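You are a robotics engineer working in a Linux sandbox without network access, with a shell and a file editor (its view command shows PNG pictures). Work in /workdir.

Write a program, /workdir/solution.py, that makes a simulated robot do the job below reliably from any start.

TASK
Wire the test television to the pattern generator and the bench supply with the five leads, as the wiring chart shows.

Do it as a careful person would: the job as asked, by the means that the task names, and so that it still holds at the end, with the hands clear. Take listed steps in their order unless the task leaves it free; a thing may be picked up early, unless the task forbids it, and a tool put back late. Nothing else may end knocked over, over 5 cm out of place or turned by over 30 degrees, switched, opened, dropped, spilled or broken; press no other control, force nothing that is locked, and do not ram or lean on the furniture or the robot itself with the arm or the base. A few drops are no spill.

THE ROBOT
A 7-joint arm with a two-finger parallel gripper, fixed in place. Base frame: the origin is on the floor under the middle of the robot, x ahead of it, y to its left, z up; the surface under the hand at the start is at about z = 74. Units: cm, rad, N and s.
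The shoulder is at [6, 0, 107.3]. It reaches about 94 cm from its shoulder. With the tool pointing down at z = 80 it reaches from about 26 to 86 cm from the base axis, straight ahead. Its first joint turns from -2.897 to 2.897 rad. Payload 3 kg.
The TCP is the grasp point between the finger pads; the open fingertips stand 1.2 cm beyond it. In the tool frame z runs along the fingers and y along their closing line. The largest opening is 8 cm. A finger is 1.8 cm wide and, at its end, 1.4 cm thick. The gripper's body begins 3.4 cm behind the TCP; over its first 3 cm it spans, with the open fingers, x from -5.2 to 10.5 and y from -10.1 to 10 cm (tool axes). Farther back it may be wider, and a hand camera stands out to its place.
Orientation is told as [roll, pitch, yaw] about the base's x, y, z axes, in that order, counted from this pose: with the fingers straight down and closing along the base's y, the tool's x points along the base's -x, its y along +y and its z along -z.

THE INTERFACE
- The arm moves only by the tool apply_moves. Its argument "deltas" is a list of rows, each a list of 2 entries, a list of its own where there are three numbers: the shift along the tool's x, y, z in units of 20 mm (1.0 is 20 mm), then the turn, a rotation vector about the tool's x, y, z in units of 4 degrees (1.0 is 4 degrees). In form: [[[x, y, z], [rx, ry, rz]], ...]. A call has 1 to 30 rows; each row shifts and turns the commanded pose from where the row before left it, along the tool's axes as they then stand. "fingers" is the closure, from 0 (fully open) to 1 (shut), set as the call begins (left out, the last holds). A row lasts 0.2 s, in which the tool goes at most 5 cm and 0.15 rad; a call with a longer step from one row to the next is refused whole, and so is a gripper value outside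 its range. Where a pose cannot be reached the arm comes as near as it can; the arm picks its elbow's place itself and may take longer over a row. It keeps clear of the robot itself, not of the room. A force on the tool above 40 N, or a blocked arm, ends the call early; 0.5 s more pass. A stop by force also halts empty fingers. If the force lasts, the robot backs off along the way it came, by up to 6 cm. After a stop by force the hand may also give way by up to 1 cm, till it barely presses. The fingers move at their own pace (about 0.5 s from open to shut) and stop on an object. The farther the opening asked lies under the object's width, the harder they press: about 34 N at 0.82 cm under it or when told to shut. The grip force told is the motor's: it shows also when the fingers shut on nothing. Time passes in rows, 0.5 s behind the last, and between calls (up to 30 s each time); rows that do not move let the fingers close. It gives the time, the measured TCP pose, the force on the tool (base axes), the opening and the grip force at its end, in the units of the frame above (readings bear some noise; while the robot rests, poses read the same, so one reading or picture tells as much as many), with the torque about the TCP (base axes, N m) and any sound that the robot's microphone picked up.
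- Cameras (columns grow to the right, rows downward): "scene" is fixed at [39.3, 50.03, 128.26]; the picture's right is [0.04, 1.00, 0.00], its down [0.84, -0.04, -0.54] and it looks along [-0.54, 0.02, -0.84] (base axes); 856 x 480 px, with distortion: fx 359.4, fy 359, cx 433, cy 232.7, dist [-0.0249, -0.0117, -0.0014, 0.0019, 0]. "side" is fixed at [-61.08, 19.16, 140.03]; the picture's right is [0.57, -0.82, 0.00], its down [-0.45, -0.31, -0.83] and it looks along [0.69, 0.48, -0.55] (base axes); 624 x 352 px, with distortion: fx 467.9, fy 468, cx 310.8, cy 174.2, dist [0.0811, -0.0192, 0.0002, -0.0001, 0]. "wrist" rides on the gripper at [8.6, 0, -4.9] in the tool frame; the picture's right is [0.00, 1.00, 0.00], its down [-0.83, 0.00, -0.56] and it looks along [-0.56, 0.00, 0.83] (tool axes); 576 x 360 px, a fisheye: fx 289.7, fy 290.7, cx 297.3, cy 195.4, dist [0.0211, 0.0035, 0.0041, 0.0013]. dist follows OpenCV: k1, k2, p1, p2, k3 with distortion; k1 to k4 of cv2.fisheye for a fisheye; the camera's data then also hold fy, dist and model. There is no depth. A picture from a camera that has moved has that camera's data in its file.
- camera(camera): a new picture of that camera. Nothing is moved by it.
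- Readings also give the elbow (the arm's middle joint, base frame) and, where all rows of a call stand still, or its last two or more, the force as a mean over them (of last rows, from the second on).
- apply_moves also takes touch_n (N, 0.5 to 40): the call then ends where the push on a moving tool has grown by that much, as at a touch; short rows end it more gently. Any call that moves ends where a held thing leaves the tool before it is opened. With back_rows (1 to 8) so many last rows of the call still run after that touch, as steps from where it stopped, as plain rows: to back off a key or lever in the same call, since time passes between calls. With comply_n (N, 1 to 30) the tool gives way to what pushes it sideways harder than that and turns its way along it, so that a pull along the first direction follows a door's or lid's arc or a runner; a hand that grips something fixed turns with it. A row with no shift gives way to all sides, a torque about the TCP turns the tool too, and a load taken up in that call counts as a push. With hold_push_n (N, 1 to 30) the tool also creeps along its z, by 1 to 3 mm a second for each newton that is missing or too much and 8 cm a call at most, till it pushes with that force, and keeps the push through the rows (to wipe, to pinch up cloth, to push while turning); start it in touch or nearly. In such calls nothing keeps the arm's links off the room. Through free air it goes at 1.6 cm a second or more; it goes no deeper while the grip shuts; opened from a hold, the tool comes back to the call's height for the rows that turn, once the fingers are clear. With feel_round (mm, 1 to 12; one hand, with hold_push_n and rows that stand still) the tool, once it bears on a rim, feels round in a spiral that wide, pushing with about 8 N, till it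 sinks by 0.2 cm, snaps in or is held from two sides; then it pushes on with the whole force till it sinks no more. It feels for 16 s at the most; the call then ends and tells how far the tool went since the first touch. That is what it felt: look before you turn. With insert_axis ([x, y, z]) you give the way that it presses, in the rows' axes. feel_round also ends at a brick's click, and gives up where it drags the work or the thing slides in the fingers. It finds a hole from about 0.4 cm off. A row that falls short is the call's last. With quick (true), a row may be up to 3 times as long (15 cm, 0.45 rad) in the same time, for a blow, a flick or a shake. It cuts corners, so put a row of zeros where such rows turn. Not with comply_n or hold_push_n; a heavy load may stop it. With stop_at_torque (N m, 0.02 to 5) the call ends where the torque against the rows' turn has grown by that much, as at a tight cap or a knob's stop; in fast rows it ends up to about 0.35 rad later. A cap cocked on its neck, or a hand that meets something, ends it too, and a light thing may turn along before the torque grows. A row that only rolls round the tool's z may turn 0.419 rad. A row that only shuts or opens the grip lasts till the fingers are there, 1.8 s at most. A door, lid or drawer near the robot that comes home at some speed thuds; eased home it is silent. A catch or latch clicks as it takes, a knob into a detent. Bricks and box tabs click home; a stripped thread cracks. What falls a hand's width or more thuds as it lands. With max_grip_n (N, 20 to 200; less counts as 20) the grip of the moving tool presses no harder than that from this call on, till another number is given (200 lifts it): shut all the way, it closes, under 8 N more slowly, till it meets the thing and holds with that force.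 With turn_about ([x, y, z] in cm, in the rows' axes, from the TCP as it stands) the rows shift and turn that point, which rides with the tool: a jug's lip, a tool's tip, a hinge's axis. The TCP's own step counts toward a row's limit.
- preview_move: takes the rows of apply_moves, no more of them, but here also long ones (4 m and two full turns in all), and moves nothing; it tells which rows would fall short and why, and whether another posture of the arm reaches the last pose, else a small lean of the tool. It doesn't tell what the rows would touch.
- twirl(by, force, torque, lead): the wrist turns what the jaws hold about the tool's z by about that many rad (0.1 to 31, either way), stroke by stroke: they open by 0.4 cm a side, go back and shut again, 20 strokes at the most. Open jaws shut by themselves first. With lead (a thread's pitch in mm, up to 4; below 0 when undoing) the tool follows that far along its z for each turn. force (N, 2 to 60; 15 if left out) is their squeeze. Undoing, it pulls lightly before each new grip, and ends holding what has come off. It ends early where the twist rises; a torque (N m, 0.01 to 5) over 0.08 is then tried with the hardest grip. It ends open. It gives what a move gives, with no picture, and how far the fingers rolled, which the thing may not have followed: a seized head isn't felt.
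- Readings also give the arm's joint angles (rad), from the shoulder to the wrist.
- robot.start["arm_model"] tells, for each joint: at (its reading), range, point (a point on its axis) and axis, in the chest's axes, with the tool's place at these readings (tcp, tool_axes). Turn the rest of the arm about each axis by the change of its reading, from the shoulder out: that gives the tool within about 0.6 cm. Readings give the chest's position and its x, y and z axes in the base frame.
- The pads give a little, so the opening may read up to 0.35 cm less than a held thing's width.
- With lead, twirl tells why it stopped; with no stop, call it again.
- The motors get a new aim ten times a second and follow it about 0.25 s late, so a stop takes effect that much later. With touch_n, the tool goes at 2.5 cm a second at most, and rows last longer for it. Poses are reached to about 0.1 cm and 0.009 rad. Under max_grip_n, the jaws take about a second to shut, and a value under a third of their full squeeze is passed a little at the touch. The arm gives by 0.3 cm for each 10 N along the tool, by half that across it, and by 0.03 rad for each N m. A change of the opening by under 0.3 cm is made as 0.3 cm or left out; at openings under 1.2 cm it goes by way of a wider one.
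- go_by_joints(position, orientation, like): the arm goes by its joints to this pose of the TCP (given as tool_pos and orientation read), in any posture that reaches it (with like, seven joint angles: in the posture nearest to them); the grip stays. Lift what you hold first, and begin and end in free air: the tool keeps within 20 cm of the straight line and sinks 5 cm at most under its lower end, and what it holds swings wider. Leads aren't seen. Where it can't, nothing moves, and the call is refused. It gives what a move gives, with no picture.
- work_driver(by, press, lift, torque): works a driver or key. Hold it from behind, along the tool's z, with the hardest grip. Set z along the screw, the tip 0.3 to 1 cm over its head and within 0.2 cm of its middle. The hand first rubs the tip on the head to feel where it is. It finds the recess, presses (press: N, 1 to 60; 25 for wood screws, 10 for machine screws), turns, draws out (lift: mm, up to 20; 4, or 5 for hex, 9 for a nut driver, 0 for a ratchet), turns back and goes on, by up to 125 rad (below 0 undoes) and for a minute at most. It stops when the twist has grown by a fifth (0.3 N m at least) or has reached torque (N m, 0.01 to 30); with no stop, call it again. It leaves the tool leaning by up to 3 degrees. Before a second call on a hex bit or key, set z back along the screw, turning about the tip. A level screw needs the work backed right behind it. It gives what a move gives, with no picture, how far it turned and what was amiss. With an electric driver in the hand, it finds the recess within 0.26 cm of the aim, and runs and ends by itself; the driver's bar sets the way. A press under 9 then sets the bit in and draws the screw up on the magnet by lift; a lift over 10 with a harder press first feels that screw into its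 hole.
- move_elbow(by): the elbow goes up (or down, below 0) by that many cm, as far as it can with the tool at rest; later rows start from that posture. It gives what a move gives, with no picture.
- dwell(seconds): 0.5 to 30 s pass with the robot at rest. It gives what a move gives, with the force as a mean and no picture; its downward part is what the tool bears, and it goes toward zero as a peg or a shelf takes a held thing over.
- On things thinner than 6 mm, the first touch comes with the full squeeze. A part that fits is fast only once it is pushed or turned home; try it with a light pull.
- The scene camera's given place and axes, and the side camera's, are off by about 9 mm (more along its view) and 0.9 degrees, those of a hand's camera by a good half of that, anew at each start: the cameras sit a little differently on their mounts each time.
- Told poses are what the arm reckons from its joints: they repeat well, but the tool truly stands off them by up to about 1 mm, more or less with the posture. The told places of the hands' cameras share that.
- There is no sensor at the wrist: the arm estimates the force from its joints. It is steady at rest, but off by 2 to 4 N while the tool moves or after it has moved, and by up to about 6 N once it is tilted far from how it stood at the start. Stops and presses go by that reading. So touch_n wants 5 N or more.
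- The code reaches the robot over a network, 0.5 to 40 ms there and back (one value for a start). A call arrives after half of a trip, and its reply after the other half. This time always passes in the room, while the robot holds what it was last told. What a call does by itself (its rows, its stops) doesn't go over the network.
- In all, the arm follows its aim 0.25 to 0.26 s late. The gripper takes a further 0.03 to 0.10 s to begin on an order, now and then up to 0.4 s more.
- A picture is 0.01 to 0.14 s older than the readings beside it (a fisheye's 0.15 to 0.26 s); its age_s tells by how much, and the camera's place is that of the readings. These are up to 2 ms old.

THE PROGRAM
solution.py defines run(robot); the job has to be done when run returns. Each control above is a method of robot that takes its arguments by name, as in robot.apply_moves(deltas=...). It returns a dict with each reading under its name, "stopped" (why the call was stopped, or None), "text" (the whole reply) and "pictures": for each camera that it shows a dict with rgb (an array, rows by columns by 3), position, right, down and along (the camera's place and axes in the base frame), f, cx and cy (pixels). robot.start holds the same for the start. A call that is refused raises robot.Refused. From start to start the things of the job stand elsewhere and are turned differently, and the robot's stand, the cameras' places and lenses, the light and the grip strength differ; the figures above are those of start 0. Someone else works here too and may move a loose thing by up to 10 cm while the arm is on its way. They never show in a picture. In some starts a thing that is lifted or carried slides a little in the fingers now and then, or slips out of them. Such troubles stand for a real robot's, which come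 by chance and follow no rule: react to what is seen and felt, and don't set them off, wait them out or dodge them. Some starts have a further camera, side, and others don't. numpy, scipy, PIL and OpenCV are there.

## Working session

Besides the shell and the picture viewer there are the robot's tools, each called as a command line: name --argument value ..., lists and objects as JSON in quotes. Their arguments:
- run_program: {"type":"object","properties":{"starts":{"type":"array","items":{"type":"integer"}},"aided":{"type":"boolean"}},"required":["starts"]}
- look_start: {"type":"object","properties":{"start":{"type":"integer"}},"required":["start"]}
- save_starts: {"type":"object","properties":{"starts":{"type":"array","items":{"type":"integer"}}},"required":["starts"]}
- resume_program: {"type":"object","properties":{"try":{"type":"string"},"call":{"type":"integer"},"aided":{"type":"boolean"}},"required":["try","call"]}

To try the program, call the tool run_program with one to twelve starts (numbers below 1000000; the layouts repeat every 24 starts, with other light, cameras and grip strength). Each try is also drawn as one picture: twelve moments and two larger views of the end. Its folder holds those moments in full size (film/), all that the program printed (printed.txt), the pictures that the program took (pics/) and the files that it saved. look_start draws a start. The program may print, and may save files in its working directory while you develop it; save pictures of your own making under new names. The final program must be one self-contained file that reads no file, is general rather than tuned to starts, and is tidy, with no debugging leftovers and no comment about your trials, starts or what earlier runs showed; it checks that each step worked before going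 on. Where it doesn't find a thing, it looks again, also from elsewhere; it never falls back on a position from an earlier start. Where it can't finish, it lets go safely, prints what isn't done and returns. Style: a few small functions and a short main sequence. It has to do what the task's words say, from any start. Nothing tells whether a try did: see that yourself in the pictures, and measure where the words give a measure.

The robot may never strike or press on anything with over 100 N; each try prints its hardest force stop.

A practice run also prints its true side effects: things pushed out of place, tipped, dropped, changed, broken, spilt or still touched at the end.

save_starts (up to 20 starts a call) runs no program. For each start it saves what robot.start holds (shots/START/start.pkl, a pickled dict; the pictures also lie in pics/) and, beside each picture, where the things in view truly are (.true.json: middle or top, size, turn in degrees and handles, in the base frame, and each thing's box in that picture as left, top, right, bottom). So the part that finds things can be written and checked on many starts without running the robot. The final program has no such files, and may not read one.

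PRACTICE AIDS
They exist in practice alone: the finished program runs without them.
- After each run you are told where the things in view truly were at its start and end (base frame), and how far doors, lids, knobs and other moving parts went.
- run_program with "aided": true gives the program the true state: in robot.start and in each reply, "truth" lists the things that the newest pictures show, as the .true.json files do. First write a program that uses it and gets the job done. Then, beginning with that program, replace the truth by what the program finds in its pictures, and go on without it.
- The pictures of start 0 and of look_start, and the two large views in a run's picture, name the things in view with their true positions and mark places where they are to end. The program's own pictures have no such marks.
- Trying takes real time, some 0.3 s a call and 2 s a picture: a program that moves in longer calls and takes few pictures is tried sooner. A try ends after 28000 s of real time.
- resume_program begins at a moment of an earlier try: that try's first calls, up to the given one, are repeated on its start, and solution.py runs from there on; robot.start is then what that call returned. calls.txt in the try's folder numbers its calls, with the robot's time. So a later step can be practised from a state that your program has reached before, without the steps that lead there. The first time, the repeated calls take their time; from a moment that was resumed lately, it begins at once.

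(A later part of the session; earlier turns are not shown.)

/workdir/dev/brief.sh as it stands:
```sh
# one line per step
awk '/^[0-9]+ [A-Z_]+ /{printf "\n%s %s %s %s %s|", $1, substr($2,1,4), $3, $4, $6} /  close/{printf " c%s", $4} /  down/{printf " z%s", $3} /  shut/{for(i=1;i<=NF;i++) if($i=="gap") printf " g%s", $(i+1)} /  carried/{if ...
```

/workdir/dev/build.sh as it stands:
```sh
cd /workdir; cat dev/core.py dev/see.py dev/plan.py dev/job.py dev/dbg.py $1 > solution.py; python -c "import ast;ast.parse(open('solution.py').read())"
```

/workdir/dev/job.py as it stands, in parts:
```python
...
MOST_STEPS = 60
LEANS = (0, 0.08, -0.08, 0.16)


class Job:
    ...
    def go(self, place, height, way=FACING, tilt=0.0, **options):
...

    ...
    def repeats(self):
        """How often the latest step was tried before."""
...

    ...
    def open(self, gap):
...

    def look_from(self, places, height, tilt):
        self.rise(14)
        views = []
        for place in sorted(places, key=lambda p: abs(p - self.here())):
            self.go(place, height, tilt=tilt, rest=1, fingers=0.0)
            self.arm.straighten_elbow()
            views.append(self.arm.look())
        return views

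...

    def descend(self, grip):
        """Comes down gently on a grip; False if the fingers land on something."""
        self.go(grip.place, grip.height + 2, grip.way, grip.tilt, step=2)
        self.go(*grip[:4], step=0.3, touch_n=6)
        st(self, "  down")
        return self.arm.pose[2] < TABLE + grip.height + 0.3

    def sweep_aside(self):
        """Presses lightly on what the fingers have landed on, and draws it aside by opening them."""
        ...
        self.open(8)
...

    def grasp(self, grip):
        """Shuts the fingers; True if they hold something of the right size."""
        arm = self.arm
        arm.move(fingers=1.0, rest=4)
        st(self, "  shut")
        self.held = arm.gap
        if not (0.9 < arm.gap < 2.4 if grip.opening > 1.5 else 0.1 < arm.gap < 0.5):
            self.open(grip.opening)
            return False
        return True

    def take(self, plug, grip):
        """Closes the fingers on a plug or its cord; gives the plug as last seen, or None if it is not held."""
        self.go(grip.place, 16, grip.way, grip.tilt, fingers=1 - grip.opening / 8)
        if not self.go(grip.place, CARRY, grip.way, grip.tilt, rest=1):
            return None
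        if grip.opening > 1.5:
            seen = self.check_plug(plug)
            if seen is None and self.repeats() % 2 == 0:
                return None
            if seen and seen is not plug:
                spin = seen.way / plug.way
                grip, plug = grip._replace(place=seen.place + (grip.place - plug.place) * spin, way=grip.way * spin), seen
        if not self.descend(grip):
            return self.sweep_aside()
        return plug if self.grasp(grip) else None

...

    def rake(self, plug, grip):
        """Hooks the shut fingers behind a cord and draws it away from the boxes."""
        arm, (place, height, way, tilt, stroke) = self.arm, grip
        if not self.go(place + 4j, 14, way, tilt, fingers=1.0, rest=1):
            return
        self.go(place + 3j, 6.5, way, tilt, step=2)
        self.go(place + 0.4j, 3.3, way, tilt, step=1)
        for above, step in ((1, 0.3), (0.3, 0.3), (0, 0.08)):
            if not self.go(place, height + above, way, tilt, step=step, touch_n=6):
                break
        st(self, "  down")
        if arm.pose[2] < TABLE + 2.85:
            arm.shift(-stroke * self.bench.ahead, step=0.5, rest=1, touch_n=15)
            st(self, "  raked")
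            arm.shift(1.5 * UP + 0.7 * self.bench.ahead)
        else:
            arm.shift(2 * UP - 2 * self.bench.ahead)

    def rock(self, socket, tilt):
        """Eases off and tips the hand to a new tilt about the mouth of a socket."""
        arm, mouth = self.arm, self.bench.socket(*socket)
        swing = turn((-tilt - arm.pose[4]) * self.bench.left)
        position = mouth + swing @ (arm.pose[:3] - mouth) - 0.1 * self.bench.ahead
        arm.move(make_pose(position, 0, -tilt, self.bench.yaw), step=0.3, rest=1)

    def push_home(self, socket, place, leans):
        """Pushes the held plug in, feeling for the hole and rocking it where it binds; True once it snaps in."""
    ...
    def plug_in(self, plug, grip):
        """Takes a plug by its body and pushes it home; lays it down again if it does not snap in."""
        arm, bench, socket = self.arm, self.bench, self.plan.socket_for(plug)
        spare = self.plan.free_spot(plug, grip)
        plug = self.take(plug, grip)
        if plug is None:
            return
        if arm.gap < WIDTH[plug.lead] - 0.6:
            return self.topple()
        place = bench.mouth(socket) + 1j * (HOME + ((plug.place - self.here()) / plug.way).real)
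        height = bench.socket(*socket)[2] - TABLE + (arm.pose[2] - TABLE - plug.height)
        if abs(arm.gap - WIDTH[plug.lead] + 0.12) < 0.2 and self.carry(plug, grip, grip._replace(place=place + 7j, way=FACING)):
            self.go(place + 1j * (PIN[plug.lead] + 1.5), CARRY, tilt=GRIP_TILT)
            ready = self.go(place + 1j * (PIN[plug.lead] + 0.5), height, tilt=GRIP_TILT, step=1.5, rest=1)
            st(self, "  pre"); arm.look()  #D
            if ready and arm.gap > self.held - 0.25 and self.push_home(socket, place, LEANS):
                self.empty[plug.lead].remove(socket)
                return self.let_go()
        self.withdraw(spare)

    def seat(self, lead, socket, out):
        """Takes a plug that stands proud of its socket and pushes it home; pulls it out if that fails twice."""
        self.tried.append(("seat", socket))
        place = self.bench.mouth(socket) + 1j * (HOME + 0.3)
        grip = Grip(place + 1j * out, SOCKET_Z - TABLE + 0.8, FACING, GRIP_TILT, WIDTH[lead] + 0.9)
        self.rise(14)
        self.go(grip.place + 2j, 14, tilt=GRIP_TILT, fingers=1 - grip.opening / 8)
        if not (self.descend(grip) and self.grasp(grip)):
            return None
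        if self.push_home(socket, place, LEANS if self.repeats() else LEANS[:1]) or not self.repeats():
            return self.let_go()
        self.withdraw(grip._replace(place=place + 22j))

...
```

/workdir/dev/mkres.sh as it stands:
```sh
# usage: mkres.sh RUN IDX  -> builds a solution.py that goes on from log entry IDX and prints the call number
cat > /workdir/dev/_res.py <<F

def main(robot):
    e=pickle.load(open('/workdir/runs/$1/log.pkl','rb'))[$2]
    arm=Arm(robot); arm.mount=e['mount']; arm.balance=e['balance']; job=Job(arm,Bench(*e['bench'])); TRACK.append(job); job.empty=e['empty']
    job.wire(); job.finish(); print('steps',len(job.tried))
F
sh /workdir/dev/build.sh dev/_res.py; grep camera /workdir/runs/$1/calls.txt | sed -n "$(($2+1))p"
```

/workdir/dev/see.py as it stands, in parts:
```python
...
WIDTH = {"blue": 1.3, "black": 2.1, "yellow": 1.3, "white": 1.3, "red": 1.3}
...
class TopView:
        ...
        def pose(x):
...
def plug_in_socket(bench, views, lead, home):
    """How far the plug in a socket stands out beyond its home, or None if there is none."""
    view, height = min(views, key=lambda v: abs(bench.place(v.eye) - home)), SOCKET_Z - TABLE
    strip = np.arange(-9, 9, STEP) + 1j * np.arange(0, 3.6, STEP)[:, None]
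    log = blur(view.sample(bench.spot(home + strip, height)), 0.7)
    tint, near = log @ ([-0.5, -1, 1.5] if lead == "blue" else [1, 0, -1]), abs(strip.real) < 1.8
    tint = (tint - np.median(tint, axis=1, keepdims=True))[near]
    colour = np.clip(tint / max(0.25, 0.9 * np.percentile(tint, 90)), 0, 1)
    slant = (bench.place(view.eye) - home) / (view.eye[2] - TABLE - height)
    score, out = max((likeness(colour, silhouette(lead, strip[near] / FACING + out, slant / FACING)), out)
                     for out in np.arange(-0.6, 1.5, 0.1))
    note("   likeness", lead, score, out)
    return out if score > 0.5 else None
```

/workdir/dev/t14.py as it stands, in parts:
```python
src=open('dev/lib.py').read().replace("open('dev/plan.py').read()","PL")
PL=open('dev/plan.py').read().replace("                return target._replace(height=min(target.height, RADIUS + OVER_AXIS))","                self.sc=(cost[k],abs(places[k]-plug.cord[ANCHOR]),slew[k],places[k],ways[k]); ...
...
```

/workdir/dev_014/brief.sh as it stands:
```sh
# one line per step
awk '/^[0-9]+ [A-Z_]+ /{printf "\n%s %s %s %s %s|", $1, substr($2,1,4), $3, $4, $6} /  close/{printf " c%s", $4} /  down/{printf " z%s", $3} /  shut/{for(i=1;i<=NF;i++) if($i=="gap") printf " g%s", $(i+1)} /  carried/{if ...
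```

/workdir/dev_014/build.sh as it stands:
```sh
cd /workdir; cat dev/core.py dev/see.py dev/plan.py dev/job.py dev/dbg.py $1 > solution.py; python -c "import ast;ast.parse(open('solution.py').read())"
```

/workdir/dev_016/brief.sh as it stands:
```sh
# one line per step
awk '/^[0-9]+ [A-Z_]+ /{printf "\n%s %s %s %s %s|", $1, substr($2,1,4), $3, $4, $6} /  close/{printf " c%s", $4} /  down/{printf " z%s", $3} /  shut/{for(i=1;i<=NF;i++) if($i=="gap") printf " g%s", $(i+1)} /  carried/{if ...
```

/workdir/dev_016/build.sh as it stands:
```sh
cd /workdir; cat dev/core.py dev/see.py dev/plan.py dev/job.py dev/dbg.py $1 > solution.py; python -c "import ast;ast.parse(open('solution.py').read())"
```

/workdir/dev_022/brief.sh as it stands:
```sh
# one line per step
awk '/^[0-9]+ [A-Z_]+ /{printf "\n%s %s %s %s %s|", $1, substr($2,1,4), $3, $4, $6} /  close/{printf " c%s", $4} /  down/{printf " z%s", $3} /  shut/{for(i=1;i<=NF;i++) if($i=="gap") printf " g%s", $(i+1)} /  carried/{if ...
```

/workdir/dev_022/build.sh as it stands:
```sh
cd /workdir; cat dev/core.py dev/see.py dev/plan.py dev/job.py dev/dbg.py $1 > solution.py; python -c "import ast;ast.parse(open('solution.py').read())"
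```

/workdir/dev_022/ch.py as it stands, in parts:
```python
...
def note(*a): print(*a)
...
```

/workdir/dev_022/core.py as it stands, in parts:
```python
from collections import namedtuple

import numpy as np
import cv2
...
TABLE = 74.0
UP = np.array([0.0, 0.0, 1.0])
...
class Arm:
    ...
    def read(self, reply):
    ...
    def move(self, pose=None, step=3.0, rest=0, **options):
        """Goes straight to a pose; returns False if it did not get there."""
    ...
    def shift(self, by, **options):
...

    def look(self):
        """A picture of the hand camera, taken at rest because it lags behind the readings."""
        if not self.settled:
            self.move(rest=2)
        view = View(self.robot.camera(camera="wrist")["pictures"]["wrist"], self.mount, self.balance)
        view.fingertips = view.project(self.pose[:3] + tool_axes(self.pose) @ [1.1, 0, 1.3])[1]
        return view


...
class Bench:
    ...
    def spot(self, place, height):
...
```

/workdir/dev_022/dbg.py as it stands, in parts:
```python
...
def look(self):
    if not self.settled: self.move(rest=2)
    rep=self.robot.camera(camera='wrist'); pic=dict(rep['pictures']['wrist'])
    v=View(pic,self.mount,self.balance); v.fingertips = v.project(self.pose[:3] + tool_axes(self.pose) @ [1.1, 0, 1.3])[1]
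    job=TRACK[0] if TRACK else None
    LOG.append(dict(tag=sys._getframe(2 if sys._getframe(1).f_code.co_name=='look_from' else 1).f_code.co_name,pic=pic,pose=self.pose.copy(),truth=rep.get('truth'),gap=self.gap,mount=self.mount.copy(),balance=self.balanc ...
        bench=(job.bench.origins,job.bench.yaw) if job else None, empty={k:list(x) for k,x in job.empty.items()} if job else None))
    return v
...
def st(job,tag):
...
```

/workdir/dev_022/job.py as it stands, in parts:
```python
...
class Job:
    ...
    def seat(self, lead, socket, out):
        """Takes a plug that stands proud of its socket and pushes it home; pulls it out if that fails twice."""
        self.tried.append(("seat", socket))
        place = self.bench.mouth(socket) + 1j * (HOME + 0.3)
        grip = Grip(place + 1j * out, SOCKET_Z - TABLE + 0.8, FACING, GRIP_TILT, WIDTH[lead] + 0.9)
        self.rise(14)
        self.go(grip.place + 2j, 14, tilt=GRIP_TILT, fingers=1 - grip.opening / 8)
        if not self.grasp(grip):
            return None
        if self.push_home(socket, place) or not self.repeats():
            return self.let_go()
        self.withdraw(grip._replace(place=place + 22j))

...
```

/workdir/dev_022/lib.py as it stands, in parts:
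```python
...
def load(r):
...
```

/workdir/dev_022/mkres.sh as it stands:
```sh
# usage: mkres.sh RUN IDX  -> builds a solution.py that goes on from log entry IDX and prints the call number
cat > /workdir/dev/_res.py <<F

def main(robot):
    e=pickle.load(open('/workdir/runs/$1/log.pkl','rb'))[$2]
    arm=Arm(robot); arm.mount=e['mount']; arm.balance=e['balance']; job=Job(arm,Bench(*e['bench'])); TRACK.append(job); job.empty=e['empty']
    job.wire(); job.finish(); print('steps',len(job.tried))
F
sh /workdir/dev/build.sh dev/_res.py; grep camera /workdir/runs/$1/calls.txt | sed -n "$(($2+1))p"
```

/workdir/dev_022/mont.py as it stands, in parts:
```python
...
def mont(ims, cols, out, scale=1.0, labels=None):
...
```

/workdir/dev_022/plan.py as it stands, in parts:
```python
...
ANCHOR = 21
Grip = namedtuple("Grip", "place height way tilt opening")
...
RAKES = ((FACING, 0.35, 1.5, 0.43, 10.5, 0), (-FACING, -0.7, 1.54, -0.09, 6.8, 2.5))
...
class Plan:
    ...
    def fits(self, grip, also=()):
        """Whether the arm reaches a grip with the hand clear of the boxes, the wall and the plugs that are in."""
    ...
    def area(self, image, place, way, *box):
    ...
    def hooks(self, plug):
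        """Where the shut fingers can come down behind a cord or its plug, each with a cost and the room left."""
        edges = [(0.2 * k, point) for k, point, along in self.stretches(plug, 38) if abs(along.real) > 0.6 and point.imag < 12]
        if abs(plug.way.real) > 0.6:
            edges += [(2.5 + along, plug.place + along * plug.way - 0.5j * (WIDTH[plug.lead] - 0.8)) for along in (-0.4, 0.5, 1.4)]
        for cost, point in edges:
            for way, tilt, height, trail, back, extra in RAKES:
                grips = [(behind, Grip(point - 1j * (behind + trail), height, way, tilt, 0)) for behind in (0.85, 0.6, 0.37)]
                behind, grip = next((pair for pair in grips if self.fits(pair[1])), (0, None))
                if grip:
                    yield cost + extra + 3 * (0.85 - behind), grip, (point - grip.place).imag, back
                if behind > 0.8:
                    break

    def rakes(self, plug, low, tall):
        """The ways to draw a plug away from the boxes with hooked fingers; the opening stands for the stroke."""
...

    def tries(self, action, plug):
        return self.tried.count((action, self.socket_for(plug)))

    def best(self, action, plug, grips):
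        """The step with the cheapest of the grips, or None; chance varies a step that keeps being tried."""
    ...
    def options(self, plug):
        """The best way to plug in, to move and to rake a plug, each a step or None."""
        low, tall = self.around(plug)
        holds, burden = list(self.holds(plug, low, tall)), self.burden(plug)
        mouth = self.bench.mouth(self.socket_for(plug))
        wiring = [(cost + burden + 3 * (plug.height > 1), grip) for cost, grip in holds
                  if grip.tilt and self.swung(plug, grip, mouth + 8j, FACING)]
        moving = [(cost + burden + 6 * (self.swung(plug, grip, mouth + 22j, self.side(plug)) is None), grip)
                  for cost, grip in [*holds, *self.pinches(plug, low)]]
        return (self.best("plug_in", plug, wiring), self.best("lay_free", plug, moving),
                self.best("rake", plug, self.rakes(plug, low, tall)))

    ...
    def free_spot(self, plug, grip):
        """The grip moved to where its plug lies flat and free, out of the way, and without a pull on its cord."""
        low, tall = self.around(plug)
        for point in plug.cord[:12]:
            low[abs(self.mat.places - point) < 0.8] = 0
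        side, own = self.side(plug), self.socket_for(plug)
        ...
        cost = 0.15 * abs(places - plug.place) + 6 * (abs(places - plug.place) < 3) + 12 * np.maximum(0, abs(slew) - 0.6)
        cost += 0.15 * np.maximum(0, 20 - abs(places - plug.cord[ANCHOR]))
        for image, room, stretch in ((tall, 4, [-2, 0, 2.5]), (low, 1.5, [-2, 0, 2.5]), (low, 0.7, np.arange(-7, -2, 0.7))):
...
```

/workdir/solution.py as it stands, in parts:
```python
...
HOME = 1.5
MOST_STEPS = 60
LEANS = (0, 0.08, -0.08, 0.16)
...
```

View /workdir/v/m.png

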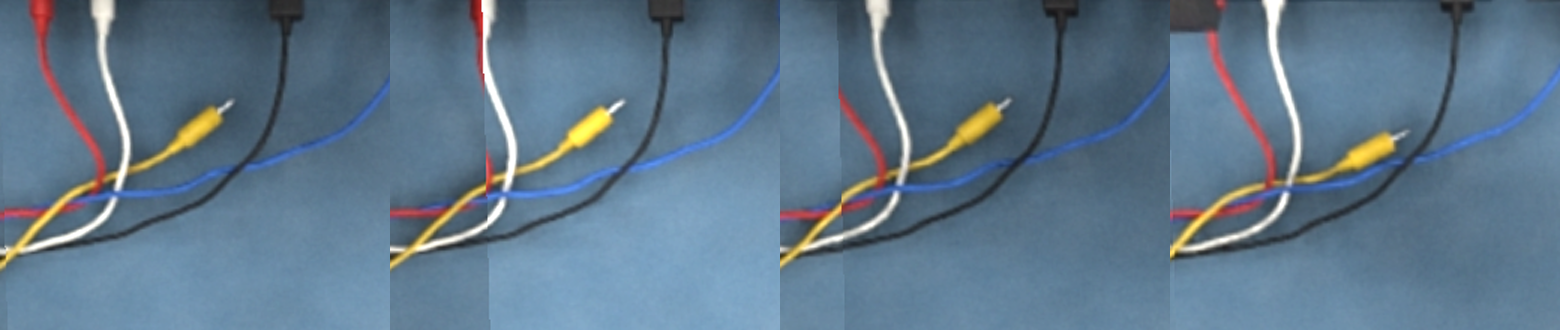

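```bash
cd /workdir && python - <<'E'
def sub(p,*pairs):
    t=open(p).read()
    for a,b in pairs:
        assert t.count(a)==1,(p,a,t.count(a)); t=t.replace(a,b)
    open(p,'w').write(t)
t=open('dev/job.py').read()
sub('dev/job.py',
 (t[t.index("    def descend(self"):t.index("    def take(self")],'''    def grasp(self, grip):
        """Comes down gently on a grip and shuts the fingers; True if they hold something of the right size."""
        arm = self.arm
        self.go(grip.place, grip.height + 2, grip.way, grip.tilt, step=2)
        self.go(*grip[:4], step=0.3, touch_n=6)
        st(self, "  down")
        if arm.pose[2] > TABLE + grip.height + 0.3:
            return False
        arm.move(fingers=1.0, rest=4)
        st(self, "  shut")
        self.held = arm.gap
        if not (0.9 < arm.gap < 2.4 if grip.opening > 1.5 else 0.1 < arm.gap < 0.5):
            self.open(grip.opening)
            return False
        return True

'''),
 ('''        if not self.descend(grip):
            return self.sweep_aside()
''',''),
 ("if not (self.descend(grip) and self.grasp(grip)):","if not self.grasp(grip):"),
 (t[t.index("    def rake(self"):t.index("    def rock(self")],'''    def rake(self, plug, grip):
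        """Hooks the shut fingers behind a cord or its plug and draws it along."""
        arm, (place, height, way, tilt, stroke) = self.arm, grip
        pull = -way * np.sign(tilt)
        along = self.bench.spot(pull, 0) - self.bench.origin
        if not self.go(place + 4 * pull, 14, way, tilt, fingers=1.0, rest=1):
            return
        self.go(place + 3 * pull, 6.5, way, tilt, step=2)
        self.go(place + 0.4 * pull, 3.3, way, tilt, step=1)
        for above, step in ((1, 0.3), (0.3, 0.3), (0, 0.08)):
            if not self.go(place, height + above, way, tilt, step=step, touch_n=6):
                break
        st(self, "  down")
        if arm.pose[2] < TABLE + 2.7:
            arm.shift(stroke * along, step=0.5, rest=1, touch_n=15)
            st(self, "  raked")
            arm.shift(1.5 * UP - 0.7 * along)
        else:
            arm.shift(2 * UP + 2 * along)

'''),
 ("LEANS = (0, 0.08, -0.08, 0.16)\n","LEANS = ((0, 0.08, -0.08, 0.16), (0, 0.16, 0.25, 0.33))\n"),
 ("self.push_home(socket, place, LEANS):","self.push_home(socket, place, LEANS[self.repeats() % 2]):"),
 ("LEANS if self.repeats() else LEANS[:1]","LEANS[0] if self.repeats() else [0]"),
 ('''            self.go(place, height, tilt=tilt, rest=1, fingers=0.0)
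''','''            if abs(self.arm.reply["joint angles"][2]) > 1.3:
                self.go(-10 + 24j, 32, fingers=0.0)
                self.arm.unwind()
            self.go(place, height, tilt=tilt, rest=1, fingers=0.0)
'''))
sub('dev/core.py',
 ('''    def look(self):
''','''    def unwind(self):
        """Brings the arm back to its plain posture, with the tool where it is."""
        bearing = np.arctan2(self.pose[1], self.pose[0])
        like = [bearing, 0, 0, 2, 0, 1.1, bearing - self.pose[5]]
        with suppress(self.robot.Refused):
            self.read(self.robot.go_by_joints(position=self.reply["tool_pos"], orientation=self.reply["orientation"], like=like))
            self.aim, self.settled = self.pose, False
        note("  unwind", self.reply["joint angles"], self.reply["text"][:200])

    def look(self):
'''),
 ("from collections import namedtuple\n","from collections import namedtuple\nfrom contextlib import suppress\n"),
 ('''            self.move(rest=2)
''','''            self.move(rest=2)
        if np.linalg.norm((self.pose - self.aim)[:3]) > 0.2:
            self.aim = self.pose
'''))
sub('dev/dbg.py',("    if not self.settled: self.move(rest=2)\n","    if not self.settled: self.move(rest=2)\n    if np.linalg.norm((self.pose - self.aim)[:3]) > 0.2: note('  resync',(self.pose-self.aim)[:3]); self.aim = self.pose\n"))
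sub('dev/see.py',('''    tint = (tint - np.median(tint, axis=1, keepdims=True))[near]
''','''    tint = (tint - np.median(tint, axis=1, keepdims=True))[near]
    tint = tint if lead == "blue" else abs(tint)
'''))
sub('dev/plan.py',
 ('''            edges += [(2.5 + along, plug.place + along * plug.way - 0.5j * (WIDTH[plug.lead] - 0.8)) for along in (-0.4, 0.5, 1.4)]
''','''            rim = (WIDTH[plug.lead] / 2 + abs(plug.way.imag)) / abs(plug.way.real) - 0.4
            edges += [(2.5 + along, plug.place + along * plug.way - 1j * rim) for along in (-0.4, 0.5, 1.4)]
'''),
 ('''    def tries(self, action, plug):
''','''    def partings(self, plug, tall):
        """The ways to rake a plug that was hard to take away from what leaves no room for a finger beside it."""
        half = WIDTH[plug.lead] / 2
        for pull in (1j * plug.way, -1j * plug.way) if self.tries("plug_in", plug) + self.tries("lay_free", plug) else ():
            if self.area(tall, plug.place, -pull, half, half + 1.6, -1.3, 1.3) > 0.3:
                for way, tilt, height, trail, _, extra in RAKES:
                    grip = Grip(plug.place - pull * (half + 0.2 + trail), height, way * pull / 1j, tilt, 4)
                    if self.fits(grip) and self.fits(grip._replace(place=grip.place + 4 * pull)):
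                        yield 1 + extra - pull.imag + 2 * self.area(tall, plug.place, pull, half, 6, -2, 2), grip

    def tries(self, action, plug):
'''),
 ('self.best("rake", plug, self.rakes(plug, low, tall)))','self.best("rake", plug, [*self.rakes(plug, low, tall), *self.partings(plug, tall)]))'),
 ("cost += 0.15 * np.maximum(0, 20 - abs(places - plug.cord[ANCHOR]))","cost += 0.6 * np.maximum(0, 20 - abs(places - plug.cord[ANCHOR]))"))
E
sh dev/mkres.sh 022_start87 79; python dev/ch.py 022_start91:61 022_start87:49,52 2>&1 | cut -c1-200
```

```text
410 658.6 s camera
  options lay_-bla25:5.8 lay_-blu10:6.6 plug-whi11:7.7 lay_-whi11:11.4 plug-blu10:18.4 plug-bla25:27.5
022_start91 61 lay_free black (24.9+9.9j) (24.6+10.5j) 4.2 spot (17.4+23.3j) set() t 1.7 0.2 0.1
  options plug-red18:1.4 plug-red-33:1.7 lay_-red18:5.2 lay_-bla20:8.9 lay_-blu11:10.4 plug-whi13:14.5 lay_-whi13:18.2 plug-bla20:45.5
022_start87 49 plug_in red (17.6+16.4j) (17.3+16.5j) 2.2 spot (21.7+21j) set() t 1.1 0.3 0.1
  options lay_-bla20:8.0 plug-whi13:14.3 lay_-whi13:18.0 plug-red12:29.1 lay_-red12:32.9 lay_-blu11:35.8 plug-bla20:59.6 plug-blu11:87.6
022_start87 52 lay_free black (19.7+12.3j) (19.4+12.3j) 3.0 spot (13.8+22.8j) set() t 1.4 0.3 0.1
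```

resume_program --try "022_start87" --call 410

```text
start 87: the program ran to its end; ended at 914 s after 147 calls; force stops 0; side effects: none; picture: runs/025_start87/film.png
truly, at the start (base frame, cm): blue power lead middle [58.4, -11.7, 74.3]; blue power plug middle [58.1, 13.8, 74.6], turned 1.0 degrees; blue power plug middle [59.0, -37.1, 74.6], turned -179.0 degrees; black digital lead middle [67.7, -17.6, 74.3]; black digital plug middle [68.1, 7.9, 74.6], turned -1.0 degrees; black digital plug middle [67.3, -43.0, 74.6], turned 179.0 degrees; yellow video lead middle [48.0, -12.1, 74.3]; yellow video plug middle [45.4, 13.5, 74.6], turned 6.0 degrees; yellow video plug middle [50.5, -37.6, 74.6], turned -174.0 degrees; white audio lead middle [63.4, -17.0, 74.3]; white audio plug middle [63.3, 8.7, 74.6], turned 0.0 degrees; white audio plug middle [63.7, -42.7, 74.6], turned -180.0 degrees; red audio lead middle [55.1, -20.0, 74.3]; red audio plug middle [56.6, 5.6, 74.6], turned -3.0 degrees; red audio plug middle [53.8, -45.7, 74.6], turned 177.0 degrees; white spacer middle [54.7, 23.1, 74.6], turned 90.0 degrees
truly, at the end (base frame, cm): blue power lead middle [63.0, -9.9, 76.8]; blue power plug middle [71.7, 9.3, 78.5], turned -89.0 degrees; blue power plug middle [71.7, -21.4, 78.5], turned -90.0 degrees; black digital lead middle [60.7, -12.5, 76.4]; black digital plug middle [71.6, 1.9, 78.6], turned -90.0 degrees; black digital plug middle [71.6, -28.8, 78.5], turned -90.0 degrees; yellow video lead middle [60.9, -16.4, 76.1]; yellow video plug middle [71.9, -5.5, 78.5], turned -90.0 degrees; yellow video plug middle [71.9, -32.5, 78.5], turned -90.0 degrees; white audio lead middle [60.2, -22.5, 76.0]; white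 audio plug middle [71.9, -9.2, 78.5], turned -90.0 degrees; white audio plug middle [71.9, -36.2, 78.5], turned -90.0 degrees; red audio lead middle [60.0, -26.2, 76.0]; red audio plug middle [71.9, -12.9, 78.5], turned -90.0 degrees; red audio plug middle [71.9, -39.9, 78.5], turned -90.0 degrees
steps 8
```

```bash
cd /workdir && sh dev/brief.sh runs/025_start87 | cut -c1-150; grep -E "unwind|elbow|resync|options" runs/025_start87/notes.txt | cut -c1-200
```

```text
2 LAY_ black (11.5+31.1j) (-0.3+0j)| c0.97 z1.6 g2.0
5 LAY_ black (9.1+33j) (-0.3-0.6j)| c0.98 z1.64 g2.02
8 LAY_ black (9.1+29.6j) (-0.3+0j)| c0.97 z1.61 g2.0
11 PLUG red (10.5+17.4j) 0j| c0.98 z2.63
14 RAKE red (10.4+17.4j) (-0-1.3j)| z2.26
16 PLUG blue (9.6+15.4j) (-0.3+0j)| c0.99 z1.75 g1.15 (0.03+0.51j) SNAP (0.04+0.03j)
20 PLUG red (10.2+19.2j) (-0.3+0j)| c0.99 z1.6 g1.15 SNAP (0.03+0.02j)
24 PLUG black (6.7+30.8j) (-0.3-0.6j)| c0.96 z1.63 g2.02 SNAP (0.05+0.37j)
  unwind [-0.475, -0.209, 0.051, 2.337, 0.01, 1.011, -0.429] clock: 664.4
  options lay_-bla11:8.0 plug-red10:26.2 plug-blu10:28.2 lay_-red10:30.1 lay_-blu10:31.4 plug-bla11:34.6
  options lay_-bla9:12.2 plug-red10:25.3 plug-blu10:25.6 lay_-blu10:28.7 lay_-red10:29.2 plug-bla9:34.9
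  options lay_-bla9:24.0 plug-red10:27.4 plug-blu10:28.6 lay_-red10:31.2 lay_-blu10:31.8 plug-bla9:34.6
  options plug-red10:32.6 plug-bla6:34.6 plug-blu10:34.9 lay_-red10:36.3 lay_-blu10:38.0 lay_-bla6:44.4
  options rake-red10:1.0 plug-blu10:25.4 lay_-blu10:28.5 plug-red10:34.3 plug-bla6:34.6 lay_-red10:35.6 lay_-bla6:44.3
  options plug-blu10:3.3 plug-red10:3.3 plug-bla6:34.6 lay_-bla6:44.3 lay_-red10:45.6 lay_-blu10:47.4
  options plug-red10:3.0 plug-bla7:19.6 lay_-bla7:44.3 lay_-red10:45.3
  options plug-bla7:4.9 lay_-bla7:44.4
  elbow [0.126, 0.485, -0.182, 1.48, 0.091, 1.187, -0.07] None [ 0.07 -0.04 -0.07  0.    0.    0.  ]
```

```bash
cd /workdir && sh dev/mkres.sh 022_start91 87; sed -i 's/^MOST_STEPS = 60/MOST_STEPS = 10/' solution.py
```

```text
427 700.4 s camera
```

resume_program --try "022_start91" --call 427

```text
start 91: the program ran to its end; ended at 1079 s after 184 calls; force stops 1, the hardest at 42 N; side effects: none; picture: runs/026_start91/film.png
truly, at the start (base frame, cm): blue power lead middle [52.2, 40.3, 74.3]; blue power plug middle [33.5, 57.7, 74.6], turned 47.0 degrees; blue power plug middle [71.0, 23.2, 74.6], turned -133.0 degrees; black digital lead middle [58.3, 44.4, 74.3]; black digital plug middle [41.2, 63.2, 74.6], turned 42.0 degrees; black digital plug middle [75.4, 25.5, 74.6], turned -138.0 degrees; yellow video lead middle [45.7, 29.1, 74.3]; yellow video plug middle [25.5, 45.0, 74.6], turned 52.0 degrees; yellow video plug middle [65.9, 13.2, 74.6], turned -128.0 degrees; white audio lead middle [65.7, 32.7, 74.3]; white audio plug middle [48.6, 51.9, 74.6], turned 42.0 degrees; white audio plug middle [83.0, 13.7, 74.6], turned -138.0 degrees; red audio lead middle [52.7, 33.1, 74.3];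 red audio plug middle [33.4, 50.1, 74.6], turned 49.0 degrees; red audio plug middle [72.2, 16.4, 74.6], turned -131.0 degrees
truly, at the end (base frame, cm): blue power lead middle [53.1, 41.3, 76.1]; blue power plug middle [47.6, 60.8, 78.5], turned -45.0 degrees; blue power plug middle [69.3, 39.1, 78.5], turned -45.0 degrees; black digital lead middle [54.0, 36.3, 75.2]; black digital plug middle [32.8, 41.7, 75.2], turned 75.0 degrees; black digital plug middle [74.5, 33.8, 78.5], turned -45.0 degrees; yellow video lead middle [59.6, 32.2, 75.9]; yellow video plug middle [58.3, 50.5, 78.5], turned -45.0 degrees; yellow video plug middle [77.4, 31.4, 78.5], turned -45.0 degrees; white audio lead middle [61.8, 31.8, 76.1]; white audio plug middle [60.9, 47.9, 78.5], turned -45.0 degrees; white audio plug middle [80.0, 28.8, 78.5], turned -45.0 degrees; red audio lead middle [64.1, 28.8, 75.9]; red audio plug middle [63.5, 45.3, 78.5], turned -45.0 degrees; red audio plug middle [82.6, 26.2, 78.5], turned -45.0 degrees
Not done: the black lead is not plugged into the generator.
steps 10
```

```bash
cd /workdir && sh dev/brief.sh runs/026_start91 | cut -c1-220; python - <<'E'
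exec(open('dev/lib.py').read())
L=pickle.load(open('runs/026_start91/log.pkl','rb')); ims=[];labs=[]
for i,e in enumerate(L[:16]):
    if e['tag'] in('check_plug','plug_in'):
        ims.append(cv2.resize(np.uint8(np.clip(e['pic']['rgb'][60:360,170:430,::-1]*1.6,0,255)),None,fx=1.4,fy=1.4,interpolation=cv2.INTER_CUBIC)); labs.append(f"{i} {e['tag']}")
mont(ims,4,'v/m.png',1,labs)
E
```

```text
2 PLUG black (17.2+22.3j) (-0.3+0j)| c0.95 z1.69 g2.03 (0.05+0.37j) (0.04+0.33j) R0.08 (0.06+0.41j) (0.07+0.35j) R-0.08 (-0.05+0.27j) (-0.04+0.21j) R0.16 (0.11+0.38j) (0.11+0.31j)
6 PLUG black (13.9+25.8j) (-0.3+0j)| c0.95 z1.71 g1.24
9 PLUG black (13.2+26.6j) (-0.3-0j)| c0.95 z1.69 g1.24
12 PLUG black (11.5+27.4j) (-0.8+0.6j)| c0.95 z1.53 g1.26
15 PLUG black (11.1+28.4j) (-0.3+0.6j)| c0.92 z1.72 g1.24
18 PLUG black (10.8+28.8j) 0.6j| c0.9 z1.69 g2.34
21 PLUG black (13.2+26.7j) (-0.3-0.6j)| c0.97 z1.61 g1.26
24 PLUG black (14.1+27j) (-0.3-1.7j)| c0.97 z1.59 g2.32
27 PLUG black (16.3+23.3j) (-0.3+1.7j)| c0.96 z1.68 g1.24
30 PLUG black (15.6+25.7j) (-0.3-0.6j)| c0.95 z1.68 g1.24
```

View /workdir/v/m.png

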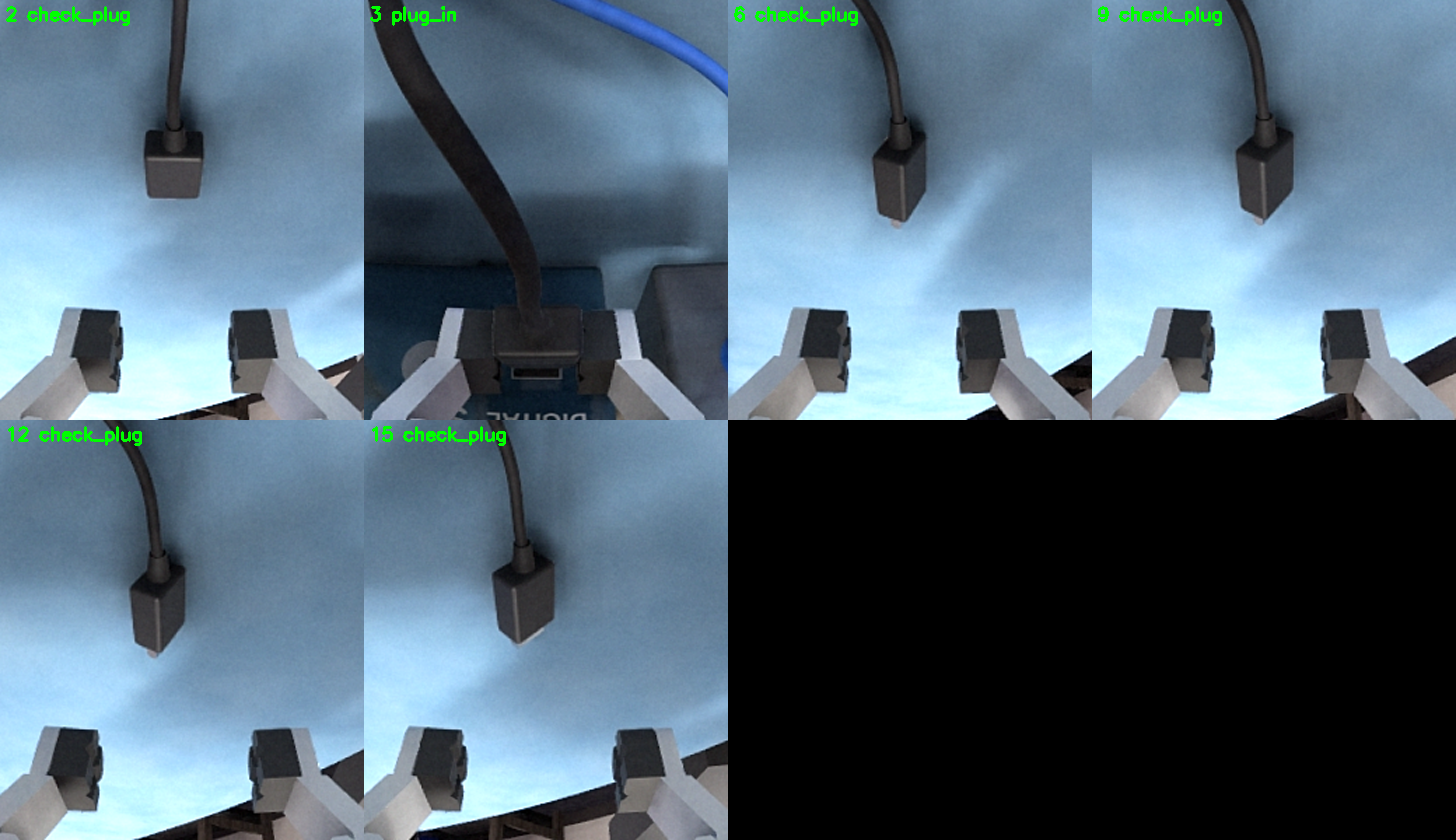

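```bash
cd /workdir && cat > dev/sub.py <<'E'
def sub(p,*pairs):
    t=open(p).read()
    for a,b in pairs:
        assert t.count(a)==1,(p,a,t.count(a)); t=t.replace(a,b)
    open(p,'w').write(t)
E
python - <<'E'
exec(open('dev/sub.py').read())
sub('dev/job.py',("LEANS = ((0, 0.08, -0.08, 0.16), (0, 0.16, 0.25, 0.33))\n","LEANS = (0, 0.08, -0.08, 0.16, 0.25, 0.33)\n"),
 ("LEANS[self.repeats() % 2]","LEANS"),("LEANS[0] if self.repeats() else [0]","LEANS[:3] if self.repeats() else [0]"))
E
sh dev/mkres.sh 022_start91 87; sed -i 's/^MOST_STEPS = 60/MOST_STEPS = 2/' solution.py
```

```text
427 700.4 s camera
```

resume_program --try "022_start91" --call 427

```text
start 91: the program ran to its end; ended at 834 s after 49 calls; force stops 0; side effects: none; picture: runs/027_start91/film.png
truly, at the start (base frame, cm): blue power lead middle [52.2, 40.3, 74.3]; blue power plug middle [33.5, 57.7, 74.6], turned 47.0 degrees; blue power plug middle [71.0, 23.2, 74.6], turned -133.0 degrees; black digital lead middle [58.3, 44.4, 74.3]; black digital plug middle [41.2, 63.2, 74.6], turned 42.0 degrees; black digital plug middle [75.4, 25.5, 74.6], turned -138.0 degrees; yellow video lead middle [45.7, 29.1, 74.3]; yellow video plug middle [25.5, 45.0, 74.6], turned 52.0 degrees; yellow video plug middle [65.9, 13.2, 74.6], turned -128.0 degrees; white audio lead middle [65.7, 32.7, 74.3]; white audio plug middle [48.6, 51.9, 74.6], turned 42.0 degrees; white audio plug middle [83.0, 13.7, 74.6], turned -138.0 degrees; red audio lead middle [52.7, 33.1, 74.3]; red audio plug middle [33.4, 50.1, 74.6], turned 49.0 degrees; red audio plug middle [72.2, 16.4, 74.6], turned -131.0 degrees
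truly, at the end (base frame, cm): blue power lead middle [53.3, 41.4, 76.0]; blue power plug middle [47.6, 60.8, 78.5], turned -45.0 degrees; blue power plug middle [69.3, 39.1, 78.5], turned -45.0 degrees; black digital lead middle [56.3, 38.1, 75.9]; black digital plug middle [52.9, 55.5, 78.5], turned -45.0 degrees; black digital plug middle [74.6, 33.8, 78.5], turned -45.0 degrees; yellow video lead middle [59.8, 32.1, 75.9]; yellow video plug middle [58.3, 50.5, 78.5], turned -45.0 degrees; yellow video plug middle [77.4, 31.4, 78.5], turned -45.0 degrees; white audio lead middle [61.8, 31.9, 76.1]; white audio plug middle [60.9, 47.9, 78.5], turned -45.0 degrees; white audio plug middle [80.0, 28.8, 78.5], turned -45.0 degrees; red audio lead middle [64.1, 28.8, 75.9]; red audio plug middle [63.5, 45.3, 78.5], turned -45.0 degrees; red audio plug middle [82.6, 26.2, 78.5], turned -45.0 degrees
steps 1
```

```bash
cd /workdir && sh dev/brief.sh runs/027_start91 | cut -c1-320; grep -E "feel|more" runs/027_start91/notes.txt | cut -c1-70 | head -14
```

```text
2 PLUG black (17.2+22.4j) (-0.3+0j)| c0.94 z1.77 g2.03 (0.06+0.28j) (0.07+0.24j) R0.08 (0.03+0.42j) (0.03+0.38j) R-0.08 (-0.01+0.26j) (-0.01+0.17j) R0.16 (0.07+0.28j) (0.07+0.26j) R0.25 (-0.03+0.24j) (-0.04+0.04j) R0.33 SNAP (-0.02-0.08j)
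  feel (11.2+2.1j) 6.0 F [-2 -5  1] gap 2.03 row 5: it sank and bears 
  more (11.2+2j) 5.99 F [-4 -6  1] gap 2.03 row 11: F changed by as mu
  feel (11.1+2.2j) 5.8 F [-1 -4 -1] gap 2.03 row 5: it sank and bears 
  more (11.1+2.2j) 5.81 F [-4 -6  3] gap 2.03 row 10: F changed by as 
  feel (11.1+2j) 6.09 F [-6 -8  0] gap 2.03 
  more (11.1+1.9j) 6.08 F [-5 -6 -2] gap 2.03 row 9: F changed by as m
  feel (11.2+2.1j) 5.57 F [-2 -5  0] gap 2.03 row 5: it sank and bears
  more (11.2+2j) 5.57 F [-2 -5  2] gap 2.03 row 10: F changed by as mu
  feel (11.1+2j) 5.41 F [ -6   0 -15] gap 2.03 
  more (11.1+1.8j) 5.45 F [ 1 -3 -1] gap 2.03 row 11: F changed by as 
  feel (11.1+1.7j) 5.26 F [ 0 -2  0] gap 2.03 row 5: it sank and bears
```

```bash
cd /workdir; sh dev/build.sh
```

```text
(no output)
```

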